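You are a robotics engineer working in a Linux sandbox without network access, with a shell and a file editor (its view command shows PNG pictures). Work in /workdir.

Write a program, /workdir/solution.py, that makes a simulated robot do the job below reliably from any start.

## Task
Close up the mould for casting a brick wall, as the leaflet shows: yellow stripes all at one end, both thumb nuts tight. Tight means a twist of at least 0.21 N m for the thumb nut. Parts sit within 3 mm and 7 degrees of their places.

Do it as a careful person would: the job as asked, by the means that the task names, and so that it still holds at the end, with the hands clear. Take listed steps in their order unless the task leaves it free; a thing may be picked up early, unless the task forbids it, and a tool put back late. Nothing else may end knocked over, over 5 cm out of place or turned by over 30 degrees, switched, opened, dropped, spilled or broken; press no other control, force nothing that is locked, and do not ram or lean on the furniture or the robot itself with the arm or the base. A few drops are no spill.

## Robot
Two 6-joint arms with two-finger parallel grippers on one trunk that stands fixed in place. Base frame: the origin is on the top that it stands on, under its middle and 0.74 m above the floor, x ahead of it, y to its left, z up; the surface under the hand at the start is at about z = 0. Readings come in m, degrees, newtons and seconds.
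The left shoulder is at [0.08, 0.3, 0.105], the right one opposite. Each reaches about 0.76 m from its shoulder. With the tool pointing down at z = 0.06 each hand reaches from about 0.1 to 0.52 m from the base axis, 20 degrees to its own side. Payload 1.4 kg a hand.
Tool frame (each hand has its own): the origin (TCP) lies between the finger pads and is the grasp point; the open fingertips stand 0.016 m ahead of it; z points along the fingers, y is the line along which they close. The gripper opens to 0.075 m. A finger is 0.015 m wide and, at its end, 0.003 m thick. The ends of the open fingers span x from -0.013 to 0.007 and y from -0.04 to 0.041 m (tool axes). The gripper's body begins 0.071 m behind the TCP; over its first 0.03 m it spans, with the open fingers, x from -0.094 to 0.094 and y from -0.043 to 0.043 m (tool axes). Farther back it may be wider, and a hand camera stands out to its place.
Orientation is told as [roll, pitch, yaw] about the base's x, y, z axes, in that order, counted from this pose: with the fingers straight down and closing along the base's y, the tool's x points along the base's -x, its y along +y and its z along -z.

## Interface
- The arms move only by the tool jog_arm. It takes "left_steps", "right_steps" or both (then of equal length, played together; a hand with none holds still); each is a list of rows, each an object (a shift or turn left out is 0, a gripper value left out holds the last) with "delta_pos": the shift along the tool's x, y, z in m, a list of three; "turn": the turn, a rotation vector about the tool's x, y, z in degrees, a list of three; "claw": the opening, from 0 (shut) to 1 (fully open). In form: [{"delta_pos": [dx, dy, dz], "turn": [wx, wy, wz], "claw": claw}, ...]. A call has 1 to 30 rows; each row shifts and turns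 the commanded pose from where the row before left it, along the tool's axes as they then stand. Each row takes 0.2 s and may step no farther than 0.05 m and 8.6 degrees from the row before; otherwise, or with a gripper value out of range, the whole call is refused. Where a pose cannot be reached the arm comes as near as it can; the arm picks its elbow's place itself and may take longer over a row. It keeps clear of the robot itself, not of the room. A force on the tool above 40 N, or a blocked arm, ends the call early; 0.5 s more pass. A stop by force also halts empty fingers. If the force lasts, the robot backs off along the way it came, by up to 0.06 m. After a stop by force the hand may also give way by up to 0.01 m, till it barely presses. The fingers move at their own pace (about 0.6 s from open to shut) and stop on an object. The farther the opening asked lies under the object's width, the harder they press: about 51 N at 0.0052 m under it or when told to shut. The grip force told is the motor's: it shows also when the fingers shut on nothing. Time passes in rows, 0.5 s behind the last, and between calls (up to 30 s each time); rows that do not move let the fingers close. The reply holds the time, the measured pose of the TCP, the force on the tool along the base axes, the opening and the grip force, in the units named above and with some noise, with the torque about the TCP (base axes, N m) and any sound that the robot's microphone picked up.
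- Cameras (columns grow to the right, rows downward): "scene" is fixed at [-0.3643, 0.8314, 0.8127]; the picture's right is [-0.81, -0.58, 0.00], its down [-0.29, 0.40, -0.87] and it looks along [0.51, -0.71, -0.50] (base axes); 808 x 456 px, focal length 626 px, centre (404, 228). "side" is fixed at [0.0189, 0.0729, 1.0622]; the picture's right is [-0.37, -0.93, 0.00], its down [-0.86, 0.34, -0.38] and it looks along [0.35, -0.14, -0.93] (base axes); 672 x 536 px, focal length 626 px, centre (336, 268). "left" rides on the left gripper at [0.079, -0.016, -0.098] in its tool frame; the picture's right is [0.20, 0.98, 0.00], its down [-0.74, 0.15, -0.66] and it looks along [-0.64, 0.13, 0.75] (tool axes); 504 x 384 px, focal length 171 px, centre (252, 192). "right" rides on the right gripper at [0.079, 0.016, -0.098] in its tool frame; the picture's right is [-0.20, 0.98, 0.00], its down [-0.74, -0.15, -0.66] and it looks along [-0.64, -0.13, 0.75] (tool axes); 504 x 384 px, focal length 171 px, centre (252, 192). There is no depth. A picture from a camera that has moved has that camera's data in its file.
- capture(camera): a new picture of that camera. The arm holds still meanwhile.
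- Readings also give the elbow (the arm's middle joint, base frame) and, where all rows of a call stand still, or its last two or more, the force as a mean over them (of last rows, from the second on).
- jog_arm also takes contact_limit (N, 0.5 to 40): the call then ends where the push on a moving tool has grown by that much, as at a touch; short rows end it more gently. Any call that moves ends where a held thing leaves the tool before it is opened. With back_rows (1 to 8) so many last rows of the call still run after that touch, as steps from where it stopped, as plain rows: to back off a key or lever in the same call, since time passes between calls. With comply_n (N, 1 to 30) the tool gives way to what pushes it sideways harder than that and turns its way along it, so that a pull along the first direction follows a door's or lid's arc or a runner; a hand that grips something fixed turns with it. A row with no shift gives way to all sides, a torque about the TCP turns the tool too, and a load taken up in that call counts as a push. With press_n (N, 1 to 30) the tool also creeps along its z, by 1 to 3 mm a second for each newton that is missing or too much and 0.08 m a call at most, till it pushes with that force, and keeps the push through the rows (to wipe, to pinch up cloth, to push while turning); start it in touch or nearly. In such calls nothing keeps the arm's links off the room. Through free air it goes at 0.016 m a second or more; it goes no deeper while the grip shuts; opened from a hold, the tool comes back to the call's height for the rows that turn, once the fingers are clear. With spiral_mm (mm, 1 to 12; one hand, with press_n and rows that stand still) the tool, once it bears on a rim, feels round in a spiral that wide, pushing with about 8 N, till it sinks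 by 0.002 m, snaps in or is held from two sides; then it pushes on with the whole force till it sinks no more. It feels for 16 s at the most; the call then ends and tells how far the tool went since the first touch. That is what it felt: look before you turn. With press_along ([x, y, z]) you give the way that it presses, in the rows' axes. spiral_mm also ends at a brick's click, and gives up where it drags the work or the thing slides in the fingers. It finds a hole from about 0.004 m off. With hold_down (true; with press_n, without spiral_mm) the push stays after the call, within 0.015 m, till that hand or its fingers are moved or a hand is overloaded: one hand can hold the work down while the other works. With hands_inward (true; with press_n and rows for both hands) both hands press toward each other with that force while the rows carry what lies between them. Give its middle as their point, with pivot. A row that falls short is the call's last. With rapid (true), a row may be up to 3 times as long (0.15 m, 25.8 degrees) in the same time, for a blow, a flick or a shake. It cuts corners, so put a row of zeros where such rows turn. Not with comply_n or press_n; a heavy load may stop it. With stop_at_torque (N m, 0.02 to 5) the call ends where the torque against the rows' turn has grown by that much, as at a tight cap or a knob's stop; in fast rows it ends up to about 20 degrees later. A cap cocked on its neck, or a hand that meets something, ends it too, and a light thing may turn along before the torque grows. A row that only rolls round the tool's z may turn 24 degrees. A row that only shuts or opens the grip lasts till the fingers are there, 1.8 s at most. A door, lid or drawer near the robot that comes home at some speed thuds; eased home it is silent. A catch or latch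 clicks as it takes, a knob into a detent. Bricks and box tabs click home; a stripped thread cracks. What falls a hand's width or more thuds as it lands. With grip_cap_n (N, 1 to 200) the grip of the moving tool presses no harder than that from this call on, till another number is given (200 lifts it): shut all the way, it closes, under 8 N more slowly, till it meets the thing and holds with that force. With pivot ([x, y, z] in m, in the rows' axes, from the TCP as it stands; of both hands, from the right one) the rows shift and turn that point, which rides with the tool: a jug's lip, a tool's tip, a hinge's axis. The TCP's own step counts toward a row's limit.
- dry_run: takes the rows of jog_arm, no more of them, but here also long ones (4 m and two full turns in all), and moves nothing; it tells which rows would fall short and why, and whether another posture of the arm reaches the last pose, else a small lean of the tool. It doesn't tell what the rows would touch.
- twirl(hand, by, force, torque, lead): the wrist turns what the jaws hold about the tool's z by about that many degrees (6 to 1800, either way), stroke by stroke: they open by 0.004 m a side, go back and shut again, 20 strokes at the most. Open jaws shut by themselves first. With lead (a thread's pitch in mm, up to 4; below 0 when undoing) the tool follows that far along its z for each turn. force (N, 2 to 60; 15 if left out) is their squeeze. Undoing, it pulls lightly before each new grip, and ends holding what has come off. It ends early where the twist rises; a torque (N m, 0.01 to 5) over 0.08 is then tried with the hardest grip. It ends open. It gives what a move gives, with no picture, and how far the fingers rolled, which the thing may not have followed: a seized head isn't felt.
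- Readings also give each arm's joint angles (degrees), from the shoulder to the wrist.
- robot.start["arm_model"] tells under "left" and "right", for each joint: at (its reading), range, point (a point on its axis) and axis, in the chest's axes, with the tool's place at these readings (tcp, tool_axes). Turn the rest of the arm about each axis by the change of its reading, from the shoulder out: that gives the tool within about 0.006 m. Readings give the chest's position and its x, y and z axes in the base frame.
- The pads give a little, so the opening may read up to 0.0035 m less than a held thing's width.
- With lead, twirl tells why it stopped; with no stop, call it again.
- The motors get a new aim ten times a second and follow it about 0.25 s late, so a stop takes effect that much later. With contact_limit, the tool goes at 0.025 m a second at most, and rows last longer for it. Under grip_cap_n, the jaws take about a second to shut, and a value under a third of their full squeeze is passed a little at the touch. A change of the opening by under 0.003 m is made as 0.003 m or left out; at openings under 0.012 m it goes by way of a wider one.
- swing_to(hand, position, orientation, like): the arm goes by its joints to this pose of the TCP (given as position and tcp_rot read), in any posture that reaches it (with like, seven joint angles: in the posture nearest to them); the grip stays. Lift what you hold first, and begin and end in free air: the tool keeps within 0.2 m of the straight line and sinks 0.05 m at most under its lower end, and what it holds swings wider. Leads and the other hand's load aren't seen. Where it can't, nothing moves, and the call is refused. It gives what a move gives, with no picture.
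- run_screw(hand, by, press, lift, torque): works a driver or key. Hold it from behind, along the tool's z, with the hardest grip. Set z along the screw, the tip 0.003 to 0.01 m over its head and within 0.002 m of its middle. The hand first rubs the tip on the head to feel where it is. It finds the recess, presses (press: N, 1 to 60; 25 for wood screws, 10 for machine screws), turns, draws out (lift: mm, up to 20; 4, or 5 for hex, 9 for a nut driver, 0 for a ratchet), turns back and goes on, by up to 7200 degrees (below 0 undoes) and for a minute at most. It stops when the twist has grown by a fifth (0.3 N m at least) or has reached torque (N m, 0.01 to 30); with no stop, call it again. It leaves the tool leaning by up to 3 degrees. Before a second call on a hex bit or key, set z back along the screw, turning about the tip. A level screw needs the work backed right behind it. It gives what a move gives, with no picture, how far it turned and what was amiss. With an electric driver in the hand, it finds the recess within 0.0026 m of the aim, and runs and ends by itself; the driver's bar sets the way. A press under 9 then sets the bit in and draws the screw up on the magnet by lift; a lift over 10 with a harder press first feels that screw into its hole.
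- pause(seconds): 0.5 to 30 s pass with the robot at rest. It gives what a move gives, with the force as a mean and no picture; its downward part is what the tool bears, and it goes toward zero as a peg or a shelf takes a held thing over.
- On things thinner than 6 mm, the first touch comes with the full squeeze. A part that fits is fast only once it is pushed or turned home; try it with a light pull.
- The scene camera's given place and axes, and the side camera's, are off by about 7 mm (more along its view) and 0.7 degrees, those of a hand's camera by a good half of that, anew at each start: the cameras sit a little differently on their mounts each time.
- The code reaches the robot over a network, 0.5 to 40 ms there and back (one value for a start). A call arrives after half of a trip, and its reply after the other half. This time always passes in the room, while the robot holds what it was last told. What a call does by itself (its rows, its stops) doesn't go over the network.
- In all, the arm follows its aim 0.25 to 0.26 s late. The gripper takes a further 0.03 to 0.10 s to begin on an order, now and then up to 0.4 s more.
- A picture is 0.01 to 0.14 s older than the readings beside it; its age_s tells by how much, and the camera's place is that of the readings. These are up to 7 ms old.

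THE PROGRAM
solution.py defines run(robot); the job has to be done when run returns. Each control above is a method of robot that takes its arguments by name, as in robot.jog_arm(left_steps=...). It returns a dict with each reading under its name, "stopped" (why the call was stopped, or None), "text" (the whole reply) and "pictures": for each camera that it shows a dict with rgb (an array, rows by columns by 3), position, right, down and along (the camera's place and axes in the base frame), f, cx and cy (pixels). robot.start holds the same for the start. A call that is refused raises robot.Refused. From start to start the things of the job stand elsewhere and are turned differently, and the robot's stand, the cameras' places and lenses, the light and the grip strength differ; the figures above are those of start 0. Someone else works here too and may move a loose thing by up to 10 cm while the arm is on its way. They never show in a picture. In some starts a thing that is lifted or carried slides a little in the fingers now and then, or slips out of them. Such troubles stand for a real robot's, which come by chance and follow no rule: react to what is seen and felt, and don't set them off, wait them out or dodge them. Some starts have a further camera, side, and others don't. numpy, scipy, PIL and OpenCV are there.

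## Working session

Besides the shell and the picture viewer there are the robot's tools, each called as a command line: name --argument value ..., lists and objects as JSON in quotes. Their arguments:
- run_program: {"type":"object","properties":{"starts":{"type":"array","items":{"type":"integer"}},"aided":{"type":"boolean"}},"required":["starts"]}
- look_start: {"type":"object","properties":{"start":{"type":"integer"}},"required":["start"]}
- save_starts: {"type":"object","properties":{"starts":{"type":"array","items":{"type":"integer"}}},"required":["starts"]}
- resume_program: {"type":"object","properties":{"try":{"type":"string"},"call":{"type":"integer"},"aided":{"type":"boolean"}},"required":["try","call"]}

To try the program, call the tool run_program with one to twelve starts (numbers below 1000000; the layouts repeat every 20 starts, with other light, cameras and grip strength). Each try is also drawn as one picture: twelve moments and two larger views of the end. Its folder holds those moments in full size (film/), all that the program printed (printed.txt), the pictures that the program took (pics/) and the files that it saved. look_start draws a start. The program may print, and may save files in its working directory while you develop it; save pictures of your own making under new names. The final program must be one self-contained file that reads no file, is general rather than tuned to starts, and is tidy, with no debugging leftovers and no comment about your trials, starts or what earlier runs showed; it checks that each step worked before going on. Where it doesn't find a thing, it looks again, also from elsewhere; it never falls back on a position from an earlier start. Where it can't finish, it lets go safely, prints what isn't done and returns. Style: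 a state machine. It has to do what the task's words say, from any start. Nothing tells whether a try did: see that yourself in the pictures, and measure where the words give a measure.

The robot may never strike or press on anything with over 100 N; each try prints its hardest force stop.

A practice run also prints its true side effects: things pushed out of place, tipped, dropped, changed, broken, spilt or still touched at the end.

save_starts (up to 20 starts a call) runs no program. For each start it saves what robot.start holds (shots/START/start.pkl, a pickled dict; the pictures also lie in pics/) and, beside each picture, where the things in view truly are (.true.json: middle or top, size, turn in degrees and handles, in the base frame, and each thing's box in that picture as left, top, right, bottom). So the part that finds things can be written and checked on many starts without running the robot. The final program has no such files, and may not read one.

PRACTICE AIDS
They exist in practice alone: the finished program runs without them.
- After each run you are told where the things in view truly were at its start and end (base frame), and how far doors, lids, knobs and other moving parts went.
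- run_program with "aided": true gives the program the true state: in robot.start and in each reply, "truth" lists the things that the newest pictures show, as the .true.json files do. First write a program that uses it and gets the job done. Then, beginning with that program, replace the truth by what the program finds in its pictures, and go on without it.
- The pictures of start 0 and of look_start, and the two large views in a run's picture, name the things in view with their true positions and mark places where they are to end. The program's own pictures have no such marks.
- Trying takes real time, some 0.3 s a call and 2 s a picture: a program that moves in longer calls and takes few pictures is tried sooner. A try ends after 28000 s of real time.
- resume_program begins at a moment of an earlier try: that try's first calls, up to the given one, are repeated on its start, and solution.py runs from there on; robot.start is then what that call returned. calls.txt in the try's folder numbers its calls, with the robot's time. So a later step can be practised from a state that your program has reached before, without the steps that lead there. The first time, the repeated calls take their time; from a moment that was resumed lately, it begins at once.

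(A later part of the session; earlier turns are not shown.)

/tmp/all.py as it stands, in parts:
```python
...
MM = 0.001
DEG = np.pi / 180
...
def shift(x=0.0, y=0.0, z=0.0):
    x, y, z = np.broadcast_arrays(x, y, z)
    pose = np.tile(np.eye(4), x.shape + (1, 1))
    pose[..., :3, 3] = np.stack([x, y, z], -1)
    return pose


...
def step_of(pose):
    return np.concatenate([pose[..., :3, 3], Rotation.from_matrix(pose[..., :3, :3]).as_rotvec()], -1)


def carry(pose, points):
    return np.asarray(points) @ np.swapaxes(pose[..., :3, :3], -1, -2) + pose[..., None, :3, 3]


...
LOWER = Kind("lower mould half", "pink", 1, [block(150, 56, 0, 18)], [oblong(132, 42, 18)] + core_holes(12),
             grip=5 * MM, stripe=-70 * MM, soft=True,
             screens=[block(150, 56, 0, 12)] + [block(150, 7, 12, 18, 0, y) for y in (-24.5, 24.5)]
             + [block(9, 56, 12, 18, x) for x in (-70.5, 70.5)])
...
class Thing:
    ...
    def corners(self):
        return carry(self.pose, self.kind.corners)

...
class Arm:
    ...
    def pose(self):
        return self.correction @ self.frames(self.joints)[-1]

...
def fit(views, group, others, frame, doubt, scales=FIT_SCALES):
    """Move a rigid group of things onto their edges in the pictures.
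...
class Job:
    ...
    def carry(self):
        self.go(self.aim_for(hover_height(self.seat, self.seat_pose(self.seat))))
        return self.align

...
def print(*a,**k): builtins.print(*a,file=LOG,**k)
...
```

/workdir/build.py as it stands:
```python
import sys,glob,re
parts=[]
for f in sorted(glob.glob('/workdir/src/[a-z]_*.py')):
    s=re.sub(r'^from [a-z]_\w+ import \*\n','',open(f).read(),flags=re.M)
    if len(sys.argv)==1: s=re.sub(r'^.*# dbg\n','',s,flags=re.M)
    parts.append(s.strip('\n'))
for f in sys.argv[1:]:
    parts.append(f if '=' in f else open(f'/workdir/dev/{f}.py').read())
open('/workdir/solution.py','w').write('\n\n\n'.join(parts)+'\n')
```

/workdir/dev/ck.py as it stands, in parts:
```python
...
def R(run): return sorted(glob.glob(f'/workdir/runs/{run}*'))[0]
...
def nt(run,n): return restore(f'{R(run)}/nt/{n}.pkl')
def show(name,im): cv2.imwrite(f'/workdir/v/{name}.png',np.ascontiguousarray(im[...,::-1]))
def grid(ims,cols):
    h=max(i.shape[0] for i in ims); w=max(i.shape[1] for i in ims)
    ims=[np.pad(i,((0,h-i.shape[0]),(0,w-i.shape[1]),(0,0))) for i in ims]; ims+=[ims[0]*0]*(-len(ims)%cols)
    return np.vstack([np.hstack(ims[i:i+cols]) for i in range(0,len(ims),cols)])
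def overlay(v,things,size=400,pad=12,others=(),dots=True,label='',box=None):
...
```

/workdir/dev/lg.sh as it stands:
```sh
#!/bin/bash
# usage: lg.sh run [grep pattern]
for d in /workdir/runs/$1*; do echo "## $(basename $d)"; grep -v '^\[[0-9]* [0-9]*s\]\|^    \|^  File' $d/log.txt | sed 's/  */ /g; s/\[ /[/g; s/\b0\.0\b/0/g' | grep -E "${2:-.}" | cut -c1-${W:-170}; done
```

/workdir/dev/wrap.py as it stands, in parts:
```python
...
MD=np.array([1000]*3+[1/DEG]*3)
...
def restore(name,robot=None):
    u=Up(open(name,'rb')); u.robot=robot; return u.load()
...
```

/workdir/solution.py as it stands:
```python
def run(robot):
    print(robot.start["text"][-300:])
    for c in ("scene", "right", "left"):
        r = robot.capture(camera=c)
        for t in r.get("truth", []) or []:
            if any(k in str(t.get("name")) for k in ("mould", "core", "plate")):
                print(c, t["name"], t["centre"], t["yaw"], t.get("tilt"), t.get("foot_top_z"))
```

```bash
cd /workdir && python3 build.py wrap 'STOP=lambda job,s: s=="plan" and job.seats[0].part is not None' && python3 - <<'E'
import glob,re
f=lambda s:re.sub(r' +',' ',s).replace('[ ','[').replace('-0.0','0').replace('0.0','0').strip()
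for d in sorted(glob.glob('runs/02[6789]*')+glob.glob('runs/03*')):
    try: L=open(d+'/log.txt').read().split('\n')
    except: continue
    head=''; out=[]
    for l in L:
        m=re.match(r'== (.*) lean (\d+)',l)
        if m: head=m[1]
        if head.startswith('lower') and re.match(r'\s+(first|down|spiral|\d+ released)',l): out.append(f(l))
    if out: print(d[5:8],d[14:],len(out),re.sub(r'\] \[.*',']',out[0])[:45],'|',out[-1][4:130])
E
```

```text
027 132 2 first [-0.1 -0.1 0.3 0.1 -0.1 0] | released 0.95 [-0.6 -0.1 0 0 0 0.2] T[0.3 -0.7 0] 0
029 126 2 first [0.3 0.1 0.2 -0.4 0 -0.4] | released 0.93 [0.8 0.1 0 0 0 -0.2] T[-0.1 0.1 0] 0
029 127 2 first [-0.4 -0.1 0.2 0.2 0.3 -0.2] | released 0.94 [-0.5 -0.1 0 0 0 0] T[0.4 -0.6 1.0] 1
029 130 2 first [-0.4 -0.2 -0.4 0.2 0.1 -0.2] | released 0.91 [0.3 -0.2 0 0 0 0.1] T[0.1 -0.2 0] 0
029 131 2 first [0.4 -0.3 -0.3 -0.1 0 -0.1] | released 0.96 [-0.2 0 0 0 0 -0.4] T[0.3 -0.7 0] 0
029 132 3 first [-0.5 0.3 0.6 0 0.2 -0.1] | released 0.96 [-0.3 -0.1 0 0 0 0] T[0.4 -0.6 0] 0
029 133 2 first [0.8 0.6 -0.1 0 0 -0.2] | released 0.96 [0.3 0.2 0 0 0 0] T[-0.2 -0.4 0] 0
029 134 2 first [0.6 -0.6 -0.1 -0.2 0 0] | released 0.95 [0.3 0.3 0 0 0 -0.1] T[0.1 -0.7 0] 0
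029 135 2 first [0 -0.9 0 0.2 0.1 0.1] | released 0.92 [0.1 0.1 0 0 0 0.1] T[0.3 -0.6 0] 0
030 140 2 first [-0.2 0 0.3 -0.1 -0.1 0.1] | released 0.94 [0 0 0 0 0 0.1] T[0.4 0.1 0] 0
030 142 2 first [0 0 -0.7 0.3 0 0.2] | released 0.89 [0.8 0 0 0 0 0] T[0.5 -0.3 0] 0
030 153 3 first [1.0 -0.5 0.6 0.3 0.2 0.3] | released 0.93 [0.4 0 0 0 0 0] T[-0.1 -0.4 1.0] 1
030 155 2 first [0.3 -0.4 0 -0.2 -0.1 -0.1] | released 0.92 [0.2 0.1 0 0 0 0.1] T[-0.1 -0.6 1.0] 1
033 161 2 first [0.2 0.5 -0.4 0 0.1 0] | released 0.94 [-0.2 0.3 0 0 0 -0.1] T[0.4 -0.7 0] 0
033 164 2 first [-0.3 0.7 -0.7 -0.1 -0.1 0] | released 0.91 [-0.4 0.3 0 0 0 -0.1] T[0.3 0 0] 0
033 168 2 first [0.1 0.8 -0.2 0.1 0.1 -0.1] | released 0.94 [0.5 -0.4 0 0 0 -0.1] T[0.2 -1.1 0] 0
033 173 2 first [0.4 0.7 -0.3 0.1 0 0] | released 0.93 [0.4 0 0 0 0 0.1] T[0 -0.3 0] 0
033 176 2 first [0.2 -0.5 0.2 0 -0.2 0.1] | released 0.96 [0 0 0 0 0 0.1] T[0 -1.0 1.0] 1
033 177 2 first [-0.7 -0.7 -0.3 0 -0.2 -0.2] | released 0.93 [-0.2 0.3 0 0 0 -0.1] T[0.2 -0.5 0] 0
033 178 2 first [0.5 0.1 0.4 -0.1 -0.2 -0.1] | released 0.93 [-0.2 0.2 0 0 0 -0.1] T[-0.3 0.1 0] 0
033 179 3 first [-0.1 -1.1 1.0 -0.2 -0.2 0] | released 0.97 [0.2 0.1 0 0 0 -0.3] T[0.7 -0.3 0] 0
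036 207 2 first [-0.9 0.4 -0.5 0.1 0.2 -0.1] | released 0.91 [0.4 -0.5 0 0 0 -0.2] T[0 -0.1 0] 0
036 209 2 first [-0.6 0.1 0.3 -0.2 0.2 -0.1] | released 0.90 [-0.5 -0.3 0 0 0 0] T[-0.3 -0.9 1.0] 1
```

run_program --starts '[268]' --aided true

```text
start 268: the program ran to its end; ended at 201 s after 114 calls; force stops 0; side effects: none; picture: runs/044_start268/film.png
truly, at the start (base frame, m): mould clamp base middle [0.232, -0.15, 0.04], turned 164.0 degrees; lower mould half middle [0.165, 0.154, 0.009], turned -22.0 degrees; window core middle [0.34, 0.084, 0.013], turned 137.0 degrees; door core middle [0.29, -0.01, 0.013], turned 75.0 degrees; window core middle [0.555, 0.13, 0.013], turned 101.0 degrees; round vent core middle [0.302, 0.152, 0.013], turned 47.0 degrees; upper mould half middle [0.441, 0.086, 0.008], turned 78.0 degrees; plywood clamp plate middle [0.43, -0.125, 0.015], turned -90.0 degrees; pressure collar middle [0.311, -0.346, 0.005], turned 168.0 degrees; pressure collar middle [0.48, -0.4, 0.005], turned 12.0 degrees; pouring cup middle [0.391, -0.283, 0.018], turned -177.0 degrees; air riser middle [0.502, -0.159, 0.019], turned -135.0 degrees; air riser middle [0.331, -0.416, 0.019], turned -32.0 degrees; thumb nut middle [0.459, -0.343, 0.008], turned 146.0 degrees; thumb nut middle [0.217, -0.351, 0.008], turned 172.0 degrees; slate roof middle [0.43, 0.335, 0.026], turned -90.0 degrees
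truly, at the end (base frame, m): mould clamp base middle [0.232, -0.15, 0.04], turned 164.0 degrees; lower mould half middle [0.234, -0.151, 0.02], turned 163.0 degrees; window core middle [0.34, 0.084, 0.013], turned 137.0 degrees; door core middle [0.29, -0.01, 0.013], turned 75.0 degrees; window core middle [0.555, 0.13, 0.013], turned 101.0 degrees; round vent core middle [0.302, 0.152, 0.013], turned 47.0 degrees; upper mould half middle [0.441, 0.086, 0.008], turned 78.0 degrees; plywood clamp plate middle [0.43, -0.125, 0.015], turned -90.0 degrees; pressure collar middle [0.311, -0.346, 0.005], turned 168.0 degrees; pressure collar middle [0.48, -0.4, 0.005], turned 12.0 degrees; pouring cup middle [0.391, -0.283, 0.018], turned -177.0 degrees; air riser middle [0.502, -0.159, 0.019], turned -135.0 degrees; air riser middle [0.331, -0.416, 0.019], turned -32.0 degrees; thumb nut middle [0.459, -0.343, 0.008], turned 146.0 degrees; thumb nut middle [0.217, -0.351, 0.008], turned 172.0 degrees; grooved timber post middle [0.26, 0.325, 0.041], turned -90.0 degrees
```

```bash
cd /workdir && W=200 dev/lg.sh 044 | tail -12; export OMP_NUM_THREADS=1; ls runs/044_start268/nt; python3 - <<'E'
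exec(open('/workdir/dev/ck.py').read())
ns=sorted(int(f[:-4]) for f in os.listdir(R('044')+'/nt'))[-5:]
show('a',grid([overlay(v,T,label=f'{n} {tag}',size=640,pad=45) for n in [ns[1],ns[2],ns[3],ns[4]] for v,tag,T in [nt('044',n)]],2))
E
```

```text
== lower mould half right 0.8 lean 0 
 96 approach 0.89 1.38 [0 0.4 -0] T[0.3 -0.8 0] 0
 at grasp [0.6 0.5 1.3 -0 0.3 0.1] [-1.0 -0.2 0.9]
 99 grip w54.3 [0.8 1.5 0] [18.3 0.5 20.7]
 103 sight 0.64 0.83 [0.2 0.2] [0.3 -0.9 0.7 -0 0.2 -0.1] [4.9 0.8 30.9 0.2 -0.8 -0.4] T[0.5 -0.1 0.1] 1
 105 sight 0.77 0.83 [0.5 -0.3] [0.6 -0.7 0.8 -0.1 0 -0] [0.5 0.4 5.2 0.1 -0.3 0.3] T[-0.3 0 0.8] 0
 107 sight 0.78 0.84 [0.2 -0.1] [-0.1 -0.8 1.3 -0.1 0.2 0] [1.5 0.2 4.9 -0 -0.1 0.2] T[0.5 -0.3 1.1] 0
 first [-0.3 0.6 0.7 -0.3 0.3 -0.2] [-2.1 0.9 1.2]
 down [-0.4 0.6 -0.3 -0.1 0.2 -0.2] [-2.0 0.5 1.3]
 110 sight 0.79 0.83 [-0.3 0] [-0 -0.9 0.7 -0 0.9 -0] [-0.6 -0.2 0.7 -0.2 0.8 0] T[-0.1 -0.1 1.3] 1
 114 released 0.89 [-1.8 0 -0 -0 0 -0.2] T[0 -0.9 2.0] 1
END 114 calls 200.9 s; real 150 MB 420 cpu 48
103.pkl
105.pkl
107.pkl
110.pkl
114.pkl
96.pkl
99.pkl
```

View /workdir/v/a.png

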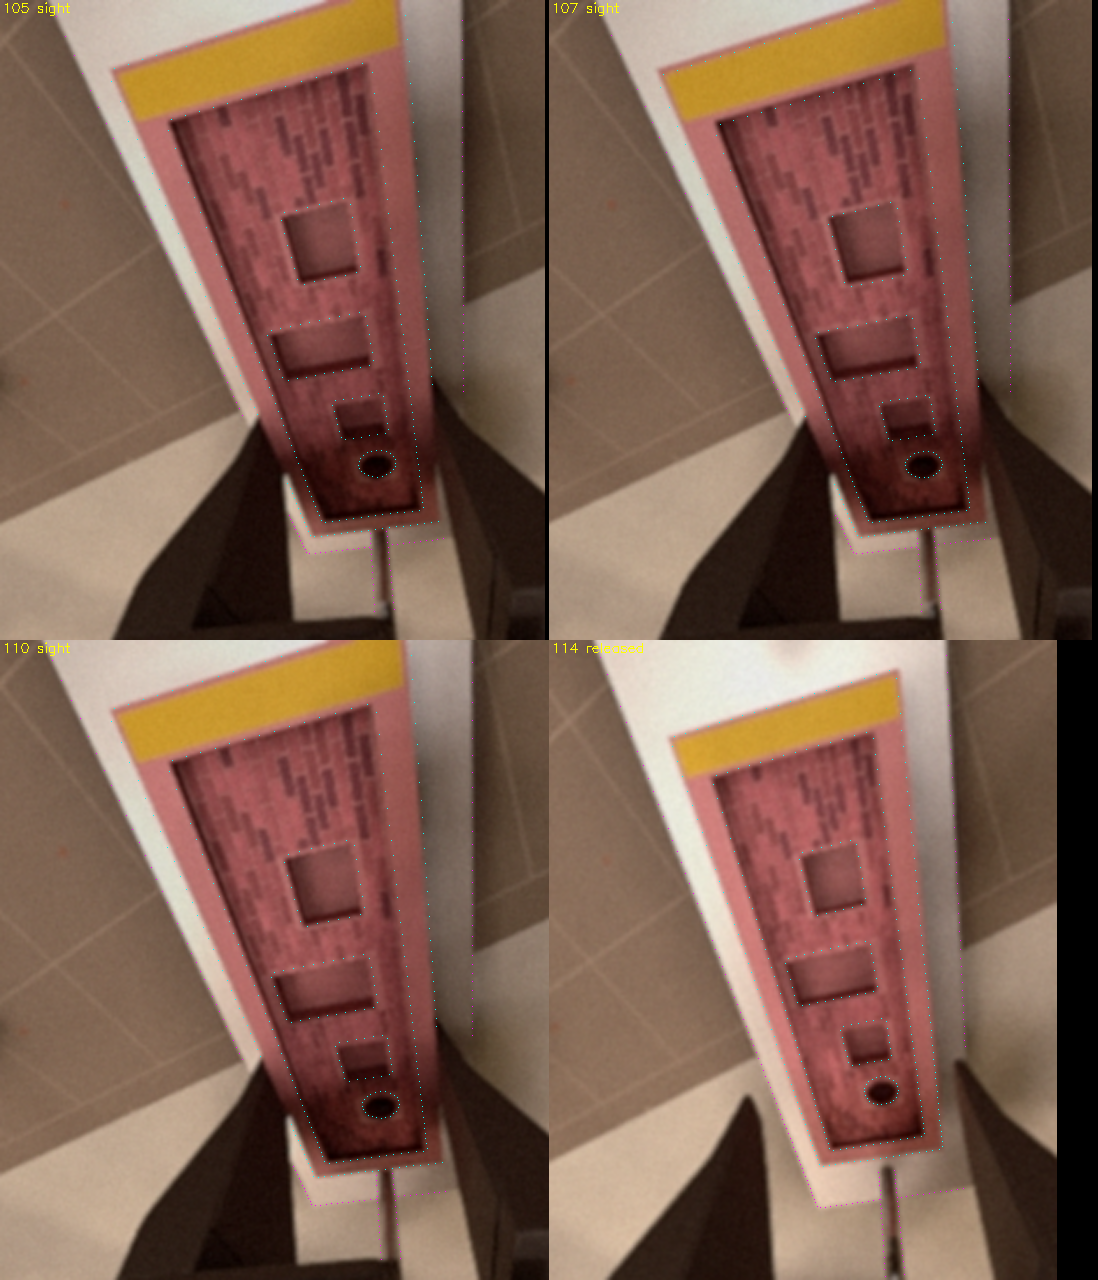

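```bash
cd /workdir && python3 build.py wrap 'STOP=lambda job,s: s=="plan" and job.seat.kind is PLATE and job.seat.tries>3 or job.seat.kind is COLLAR' && sed -n 80,140p dev/wrap.py; export OMP_NUM_THREADS=1; cat > dev/rel.py <<'E'
exec(open('/workdir/dev/ck.py').read())
RIDE=np.r_[MM,MM,MM,1.5*DEG,0.7*DEG,.35*DEG]
for d in sorted(glob.glob('/workdir/runs/'+sys.argv[1])):
    try: L=open(d+'/log.txt').read().split('\n')
    except: continue
    head=''
    for l in L:
        m=re.match(r'== (.*) lean (\d+)',l)
        if m: head=m[1]
        m=re.match(r'\s+(\d+) released',l)
        if m and head.startswith('lower'):
            v,tag,T=restore(f'{d}/nt/{m[1]}.pkl'); part,base=T[0],T[1]; end=base.pose@shift(z=9*MM)
            o0=step_of(inverse(end)@part.pose)*MD
            part.pose=end; f,_=fit([v],[part],[base],end,RIDE); o=step_of(inverse(end)@part.pose)*MD
            top=(carry(inverse(end)@part.pose,LOWER.corners[LOWER.corners[:,2]==0])[:,2]*1000)
            print(d[14:17],d[-3:],o0[[0,1,5]].round(1),'|',round(f,2),o.round(1),'hi',top.max().round(1),'ptp',np.ptp(top).round(1))
E
python3 dev/rel.py '0[234]*' | sed 's/  */ /g; s/\[ /[/g; s/\(\.[0-9]\)0/\1/g' | tail -26
```

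```text
carry_.__name__='carry'; Job.carry=carry_
NAMES={'mould clamp base':BASE,'lower mould half':LOWER,'upper mould half':UPPER,'plywood clamp plate':PLATE,'window core':WINDOW,'door core':DOOR,'round vent core':VENT,'pressure collar':COLLAR,'thumb nut':NUT,'air riser':RISER,'pouring cup':CUP}
def truth(job,thing):
    place=getattr(job,'place',job); robot=place.right.robot
    if not robot or not robot.truths: return ''
    o=np.round((-place.stand[:3,3]-[.235,.185,0])/.05)*.05*[1,1,0]+[.235,.185,0]
    L=[t for n,T in robot.truths[-1:] for t in T if NAMES.get(t['name']) is thing.kind]
    if not L: return '-'
    t=min(L,key=lambda t:norm(t['centre']-o-thing.middle))
    return f"T{(t['centre']-o-thing.middle)*1000} {t['tilt']}"
def run(robot):
    import warnings; warnings.simplefilter("ignore"); robot=Spy(robot); t0=time.time()
    try:
        if RESUME:
            robot.n=RESUME[1]; job,name=restore(glob.glob(f'/workdir/runs/{RESUME[0]}*/ck/{RESUME[1]}.pkl')[0],robot)
        else: job,name=Job(robot),'calibrate'
        if START: START(job)
        else:
            for _ in range(3):
                try: job.work(getattr(job,name)); break
                except Exception: print(traceback.format_exc()); builtins.print('EXC',traceback.format_exc()[-80:]); name='recover'
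    except Done: pass
    except Exception: print(traceback.format_exc()); builtins.print(traceback.format_exc()[-200:])
    pickle.dump(robot.truths,open('truths.pkl','wb'))
    print('END',robot.n,'calls',robot.t,'s; real',round(time.time()-t0),'MB',__import__('resource').getrusage(0).ru_maxrss//1024,'cpu',round(time.process_time()))
TOPPLE=None
_plan=Job.plan
def plan_(self):
    todo=self.__dict__.setdefault('todo',dict(TOPPLE(self)) if TOPPLE else {})
    for part in sorted(self.loose,key=lambda p:-tilt_of(p.pose)):
        if todo.get(part.kind.name) and part.kind in [s.kind for s in self.next_seats]:
            k=part.kind; todo[k.name]-=1; way=ways_to_lie(k)[1 if part.pose[2,2]>.9 else 2]
            pose=part.pose; part.pose=turn(0,np.pi); P=Planner(self.place,part); part.pose=pose
            taking=P.stances(part.pose); best=None
            for pose in P.free_poses(25):
                mv=P.link(taking,P.stances(flat(*pose[:2,3],RNG.uniform(0,7))@way),31*DEG)
                if best is None or mv.cost<best.cost: best=mv
            if np.isfinite(best.cost):
                best.spot=best.leaving@inverse(best.grasp.pose); best.spot[2,3]-=Thing(k,best.spot).foot[2]
                print('TOPPLE',k.name,round(best.cost),round(tilt_of(best.spot)/DEG)); self.move,self.arm=best,best.arm; self.seat.tries=0
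                return self.approach
    return _plan(self)
plan_.__name__='plan'; Job.plan=plan_
025 129 [0.2 -0.1 0.3] | 0.93 [0.1 -0.2 -0.5 -0.4 -0.0 0.3] hi -0.2 ptp 0.4
025 130 [0.3 -0.2 0.1] | 0.92 [0.1 -0.2 -0.4 -0.4 -0.1 0.1] hi -0.1 ptp 0.5
027 132 [-0.6 -0.1 0.2] | 0.94 [-0.7 -0.2 -0.4 -0.6 0.0 0.3] hi -0.0 ptp 0.7
029 126 [0.8 0.1 -0.2] | 0.92 [0.6 -0.1 -0.4 -0.6 0.0 -0.2] hi -0.1 ptp 0.7
029 127 [-0.5 -0.1 -0.0] | 0.94 [-0.5 -0.0 0.1 0.2 0.6 -0.1] hi 1.0 ptp 1.8
029 130 [0.3 -0.2 0.1] | 0.91 [0.1 -0.3 -0.3 -0.3 -0.0 0.1] hi -0.2 ptp 0.3
029 131 [-0.2 0.0 -0.4] | 0.95 [-0.2 -0.1 -0.0 -0.6 -0.2 -0.4] hi 0.5 ptp 1.1
029 132 [-0.3 -0.1 -0.0] | 0.96 [-0.4 -0.3 -0.3 -0.6 0.0 -0.0] hi 0.1 ptp 0.7
029 133 [0.3 0.2 0.0] | 0.96 [0.3 0.1 -0.0 -0.6 0.0 0.0] hi 0.3 ptp 0.6
029 134 [0.3 0.3 -0.1] | 0.95 [0.3 0.2 -0.1 -0.6 0.1 -0.0] hi 0.3 ptp 0.8
029 135 [0.1 0.1 0.1] | 0.94 [-0.0 0.1 -0.7 -0.3 -0.1 0.0] hi -0.3 ptp 0.7
030 140 [0.0 -0.0 0.1] | 0.94 [-0.0 -0.1 -0.1 -0.4 0.0 0.1] hi 0.1 ptp 0.5
030 142 [0.8 0.0 0.0] | 0.9 [0.6 -0.1 -0.2 -0.4 0.0 0.0] hi 0.0 ptp 0.5
030 153 [0.4 0.0 -0.0] | 0.92 [0.8 -0.1 0.5 -0.3 -0.6 -0.2] hi 1.5 ptp 2.0
030 155 [0.2 0.1 0.1] | 0.93 [0.4 -0.1 0.6 -0.5 -0.6 0.1] hi 1.6 ptp 2.1
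033 161 [-0.2 0.3 -0.1] | 0.94 [-0.2 0.1 0.0 -0.6 0.1 -0.0] hi 0.4 ptp 0.8
033 164 [-0.4 0.3 -0.1] | 0.94 [-1.0 0.3 -0.8 -0.3 0.0 -0.1] hi -0.6 ptp 0.4
033 168 [0.5 -0.4 -0.1] | 0.94 [0.5 -0.4 -0.1 -0.2 0.0 -0.1] hi 0.0 ptp 0.2
033 173 [0.4 0.0 0.1] | 0.92 [0.3 -0.1 -0.4 -0.6 0.0 0.2] hi -0.1 ptp 0.6
033 176 [0.0 0.0 0.1] | 0.97 [0.3 -0.1 0.8 -0.1 -0.6 -0.1] hi 1.7 ptp 1.7
033 177 [-0.2 0.3 -0.1] | 0.93 [-0.6 0.2 -0.6 -0.4 -0.1 -0.1] hi -0.3 ptp 0.5
033 178 [-0.2 0.2 -0.1] | 0.92 [-0.2 0.1 0.2 -0.4 -0.0 -0.1] hi 0.4 ptp 0.5
033 179 [0.2 0.1 -0.3] | 0.97 [0.2 -0.1 0.0 -0.6 -0.1 -0.3] hi 0.4 ptp 0.8
036 207 [0.4 -0.5 -0.2] | 0.9 [0.6 -0.4 -0.6 0.7 -0.1 -0.1] hi -0.2 ptp 0.8
036 209 [-0.5 -0.3 0.0] | 0.9 [-0.6 -0.5 0.3 -0.8 0.6 0.1] hi 1.4 ptp 2.4
044 268 [-1.8 0.0 -0.2] | 0.91 [-2.0 0.2 0.7 0.1 1.0 -0.4] hi 2.0 ptp 2.7
```

run_program --starts '[264]' --aided true

```text
start 264: the program ran to its end; ended at 368 s after 282 calls; force stops 0; side effects: none; picture: runs/045_start264/film.png
truly, at the start (base frame, m): mould clamp base middle [0.288, -0.106, 0.04], turned -96.0 degrees; lower mould half middle [0.236, 0.154, 0.009], turned 17.0 degrees; window core middle [0.202, 0.016, 0.013], turned 39.0 degrees; door core middle [0.374, 0.002, 0.013], turned 90.0 degrees; window core middle [0.17, -0.11, 0.013], turned 25.0 degrees; round vent core middle [0.182, 0.07, 0.013], turned -138.0 degrees; upper mould half middle [0.436, 0.184, 0.008], turned -168.0 degrees; plywood clamp plate middle [0.43, -0.125, 0.015], turned -90.0 degrees; pressure collar middle [0.351, -0.395, 0.005], turned -32.0 degrees; pressure collar middle [0.175, -0.203, 0.005], turned -42.0 degrees; pouring cup middle [0.491, -0.298, 0.018], turned -37.0 degrees; air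 riser middle [0.241, -0.356, 0.019], turned 170.0 degrees; air riser middle [0.115, -0.198, 0.019], turned 168.0 degrees; thumb nut middle [0.305, -0.266, 0.008], turned 107.0 degrees; thumb nut middle [0.198, -0.313, 0.008], turned -49.0 degrees; slate roof middle [0.43, 0.335, 0.026], turned -90.0 degrees
truly, at the end (base frame, m): mould clamp base middle [0.288, -0.106, 0.04], turned -96.0 degrees; lower mould half middle [0.288, -0.107, 0.018], turned -96.0 degrees; window core middle [0.29, -0.127, 0.027], turned 84.0 degrees; door core middle [0.286, -0.098, 0.027], turned 84.0 degrees; window core middle [0.295, -0.071, 0.027], turned -6.0 degrees; round vent core middle [0.289, -0.15, 0.027], turned 179.0 degrees; upper mould half middle [0.288, -0.106, 0.035], turned -96.0 degrees; plywood clamp plate middle [0.288, -0.106, 0.048], turned -96.0 degrees; pressure collar middle [0.351, -0.395, 0.005], turned -32.0 degrees; pressure collar middle [0.175, -0.203, 0.005], turned -42.0 degrees; pouring cup middle [0.491, -0.298, 0.018], turned -37.0 degrees; air riser middle [0.241, -0.356, 0.019], turned 170.0 degrees; air riser middle [0.115, -0.198, 0.019], turned 168.0 degrees; thumb nut middle [0.305, -0.266, 0.008], turned 107.0 degrees; thumb nut middle [0.198, -0.313, 0.008], turned -49.0 degrees; grooved timber post middle [0.26, 0.325, 0.041], turned -90.0 degrees
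```

```bash
cd /workdir && sed -n 20,52p src/h_workplace.py; sed -n 77,215p src/h_workplace.py; grep -n "def floor_under" -A14 src/*.py; grep -n "^ROOM" -B1 -A4 src/*.py; grep -n "plan$\|== clamp" runs/045_start264/log.txt | tail -3
```

```text
def sure_merit(kind):
    return 1.05 if kind.large and kind is not RACK else 0.8


class Workplace:
    def __init__(self, robot):
        self.left, self.right = self.arms = Arm(robot, "left"), Arm(robot, "right")
        self.home = self.right.reading
        self.random = np.random.default_rng(0)
        self.things = []
        self.views = []
        self.mould_lost = False
        self.berth = 0.02

    @property
    def stand(self):
        """The place of the robot's base, from where the right hand truly was at the start."""
        arm = self.right
        hand = arm.frames(arm.true_joints(joints_for(arm.side, self.home), arm.errors))[-1]
        return shift(*(hand - self.home)[:2, 3])

    def other(self, arm):
        return self.left if arm is self.right else self.right

    def of_kind(self, kind):
        return [thing for thing in self.things if thing.kind is kind]

    def missing(self):
        return [kind for kind in SEARCH_ORDER if kind in KINDS and len(self.of_kind(kind)) < kind.count]

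    def besides(self, *things):
        arm.follow([arm.joints, way[detours.argmin()]])
        self.berth = min(self.berth + 0.01, 0.06)
        return False

    def look(self, arm):
        view, other = arm.look(), self.other(arm)
        view.add_robot(np.vstack([moved_beads(arm.frames(arm.joints)[1], UPPER_ARM_BEADS),
                                  moved_beads(self.stand, STAND_BEADS),
                                  other.beads(other.joints, other.width)[2 * len(FINGER_BEADS):]]))
        if not arm.calibrated:
            self.views.append(view)
        return view

    def near_shoulder(self, arm, heading, out, height, *angles):
        spot = arm.shoulder * [1, 1, 0] + [out * np.cos(heading), out * np.sin(heading), height]
        return arm.joints_at(hand_poses(arm, spot, *angles))

    def rest_joints(self, arm):
        return self.near_shoulder(arm, (15 if arm is self.left else 0) * DEG, 0.18, 0.165, 10 * DEG)

    def rest(self, arm):
        goal = self.rest_joints(arm)
        if norm(arm.joints - goal) > 6 * DEG and not any(self.travel(arm, goal) for _ in range(3)):
            raise Trouble(f"the {arm.side} arm found no free way back")

    def find_mat(self):
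        """Draw both hands in, then find where the robot stands by the mat."""
        arm = self.right
        for each in self.arms:
            each.follow([each.joints, self.rest_joints(each)])
            each.set_fingers(0.015)
        for out in (0.26, 0.29, 0.23):
            for heading, *angles in np.array(FIRST_LOOKS) * DEG:
                arm.follow([arm.joints, self.near_shoulder(arm, heading, out, 0.17, *angles)])
                self.look(arm)
                if arm.sightings:
                    arm.calibrate()
            if len(arm.sightings) >= 4:
                return self.settle(arm)
        raise Trouble("the work mat was not found")

    def settle(self, arm):
        """Calibrate the arm and bring its pictures into line with the grid and the border of the mat."""
        arm.calibrate()
        views = [view for view in self.views if view.arm is arm]
        for view in views:
            view.pose = arm.camera_at(view.told, arm.errors)
        arm.stand = shift(*arm.errors[:2]) @ shift(*mat_offset(views)) @ arm.stand
        arm.errors[:2] = 0
        arm.sightings = []
        for view in views:
            arm.place(view)
        arm.calibrate()
        arm.mat_colour = np.median([view.mat_colour for view in views if view.mat_colour is not None], 0)
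        for view in views:
            view.mat_colour = arm.mat_colour if view.mat_colour is None else view.mat_colour
        if not self.left.sightings:
            self.left.stand = self.stand

    def lookouts(self, arm, spots, keep_out):
        """Free postures, how much room each leaves, and how well each shows each spot."""
        postures, obstacles = high_poses(arm, 5000, self.random), self.obstacles(arm) + keep_out
        room = in_batches(lambda some: arm_clearance(arm, some, arm.beads(some, arm.width, arm.held), obstacles),
                          postures)
        postures, room = postures[room > 0.018], room[room > 0.018]
        return postures, room, np.minimum(in_batches(lambda some: sharpness(arm, some, spots), postures), 1.0) ** 2

    def survey(self, arm, count, span=WORK_SPAN, height=0.0, keep_out=ANY_PART, earlier=()):
        """Look over a part of the table from the postures that show most of what has been seen least."""
        self.rest(self.other(arm))
        spots, views = table_spots(span, np.ptp(span, axis=0).max() / 28) + UP * height, []
        seen = np.zeros(len(spots))
        for view in earlier:
            seen += view.shows(view.project(spots)[0]) * (view.focal * MM / norm(spots - view.eye)) ** 2 / 2
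        postures, room, shown = self.lookouts(arm, spots, [keep_out, ANY_LOOSE_PART])
        bearings = unit((arm.frames(postures)[-1] @ arm.mount)[:, :3, 3] - spots.mean(0))
        novelty = np.ones(len(postures))
        on_mat = ((spots[:, :2] > MAT_SPAN[0]) & (spots[:, :2] < MAT_SPAN[1])).all(1) * (not arm.calibrated)
        for number in range(count):
            gain = (1 - np.exp(-2 * shown)) @ (np.exp(-2 * seen) + on_mat * (0.03 if number > 4 else 0.3))
            gain = gain * novelty / (1 + 0.25 * norm((postures - arm.joints) * JOINT_COST))
            gain *= room > (0.018 if len(arm.sightings) > 3 else 0.035)
            for best in np.argsort(-gain)[:8]:
                if gain[best] > 0 and self.travel(arm, postures[best]):
                    views.append(self.look(arm))
                    if arm.held:
                        views[-1].paint(views[-1].free, arm.load.corners, margin=6)
                    seen += shown[best]
                    novelty[norm(postures - postures[best]) < 30 * DEG] = 0
                    novelty *= np.minimum(0.1 + norm(bearings - bearings[best]) / (0.8 if count < 5 else 0.2), 1)
                    break
            if arm.sightings and not arm.calibrated:
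                arm.calibrate()
        return views

    def close_views(self, thing, count, reach=0.012):
        """Pictures of a thing from several sides."""
        room = column(*thing.middle[:2], 0, thing.middle[2] + 0.025, thing.kind.radius + 0.01)
        for arm in self.arms_for(thing.middle):
            views = self.survey(arm, count, span_round(thing.middle, reach), thing.middle[2], room)
            if len(views) > 1:
                return views
        raise Trouble(f"no camera can get a look at the {thing.kind.name}")

    def calibrate(self, arm, count):
        for more in (count, 4, 4, 4, 4):
            self.survey(arm, more, earlier=self.views)
            if len(arm.sightings) >= 7:
                break
        if len(arm.sightings) >= 4:
            arm.calibrated = True
            self.settle(arm)

    def arms_for(self, spot):
        """The arms that can be trusted, the handier for the spot first."""
        return sorted((arm for arm in self.arms if arm.calibrated),
                      key=lambda arm: norm(arm.shoulder - spot) + 0.1 * (arm is self.left))

    def identify(self, kind, views):
        """Add the things of this kind, as they were laid out; doubtful ones get a closer look first."""
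        for thing, worth in find(views, kind, self.things, 2 + 2 * kind.count, WORK_SPAN, kind.rest)[:3]:
            if len(self.of_kind(kind)) < kind.count and worth > 0.45:
                if worth > sure_merit(kind) or self.confirm(thing, False):
                    self.things.append(thing)

    def recover(self, kind, views, span, ruled_out):
        """Add missing things of this kind, however they have come to lie; ruled_out collects false leads."""
        tried = [lead.middle for lead in ruled_out if lead.kind is kind]
        leads = [thing for thing, worth in find(views, kind, self.things, 7, span)
                 if worth > 0.3 and all(norm(thing.middle - spot) > 0.015 for spot in tried)]
        for thing in leads[:3]:
            if kind in self.missing():
                ruled_out.append(Thing(kind, thing.pose))
                if self.confirm(thing):
                    self.things.append(thing)

    def confirm(self, thing, may_be_askew=True):
        """Look at a thing closely and correct its pose; true if it is there."""
        kind, others = thing.kind, self.things
src/f_finding.py:236:def floor_under(things, spots):
src/f_finding.py-237-    """The height of the uppermost flat top at each spot."""
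src/f_finding.py-238-    floor = np.zeros(spots.shape[:-1])
src/f_finding.py-239-    for thing in (thing for thing in things if thing.kind.large and thing.kind is not LEAFLET):
src/f_finding.py-240-        local = carry(inverse(thing.pose), spots)[..., :2]
src/f_finding.py-241-        for solid in (solid for solid in thing.kind.screens if not solid.round):
src/f_finding.py-242-            over = (np.abs(local - solid.middle[:2]) < solid.half[:2]).all(-1)
src/f_finding.py-243-            floor = np.maximum(floor, over * (thing.pose[2, 3] + solid.high[0, 2]))
src/f_finding.py-244-    return floor
src/f_finding.py-245-
src/f_finding.py-246-
src/f_finding.py-247-def colour_map(views, colour, spots, raised, others):
src/f_finding.py-248-    """How much of the pictures' weight says that each spot has this colour; raised spots lie on top of the others."""
src/f_finding.py-249-    votes, weights = np.zeros(spots.shape[:2]), np.zeros(spots.shape[:2])
src/f_finding.py-250-    for view in views:
src/b_shapes.py-302-LEAFLET_PLACE, LEAFLET_LEAN = shift(0.3, -0.3), turn(1, 29 * DEG)
src/b_shapes.py:303:ROOM = [box([-1, -0.9, -1], [1, -0.665, 1]),
src/b_shapes.py-304-        box([0.1, 0.065, 0], [0.3, 0.6, 0.055]),
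src/b_shapes.py-305-        box([0, 0.07, 0], [0.11, 0.6, 0.085]),
src/b_shapes.py-306-        box([0, 0.07, 0], [0.03, 0.7, 0.3], shift(0.31) @ LEAFLET_LEAN)]
src/b_shapes.py-307-ANY_LEAFLET = box([0, -0.6, 0], [0.1, 0.0, 0.3], shift(0.26) @ LEAFLET_LEAN)
139:[257 337s] plan
140:== clamp plate right 0.1 lean 0 
165:[282 368s] plan
```

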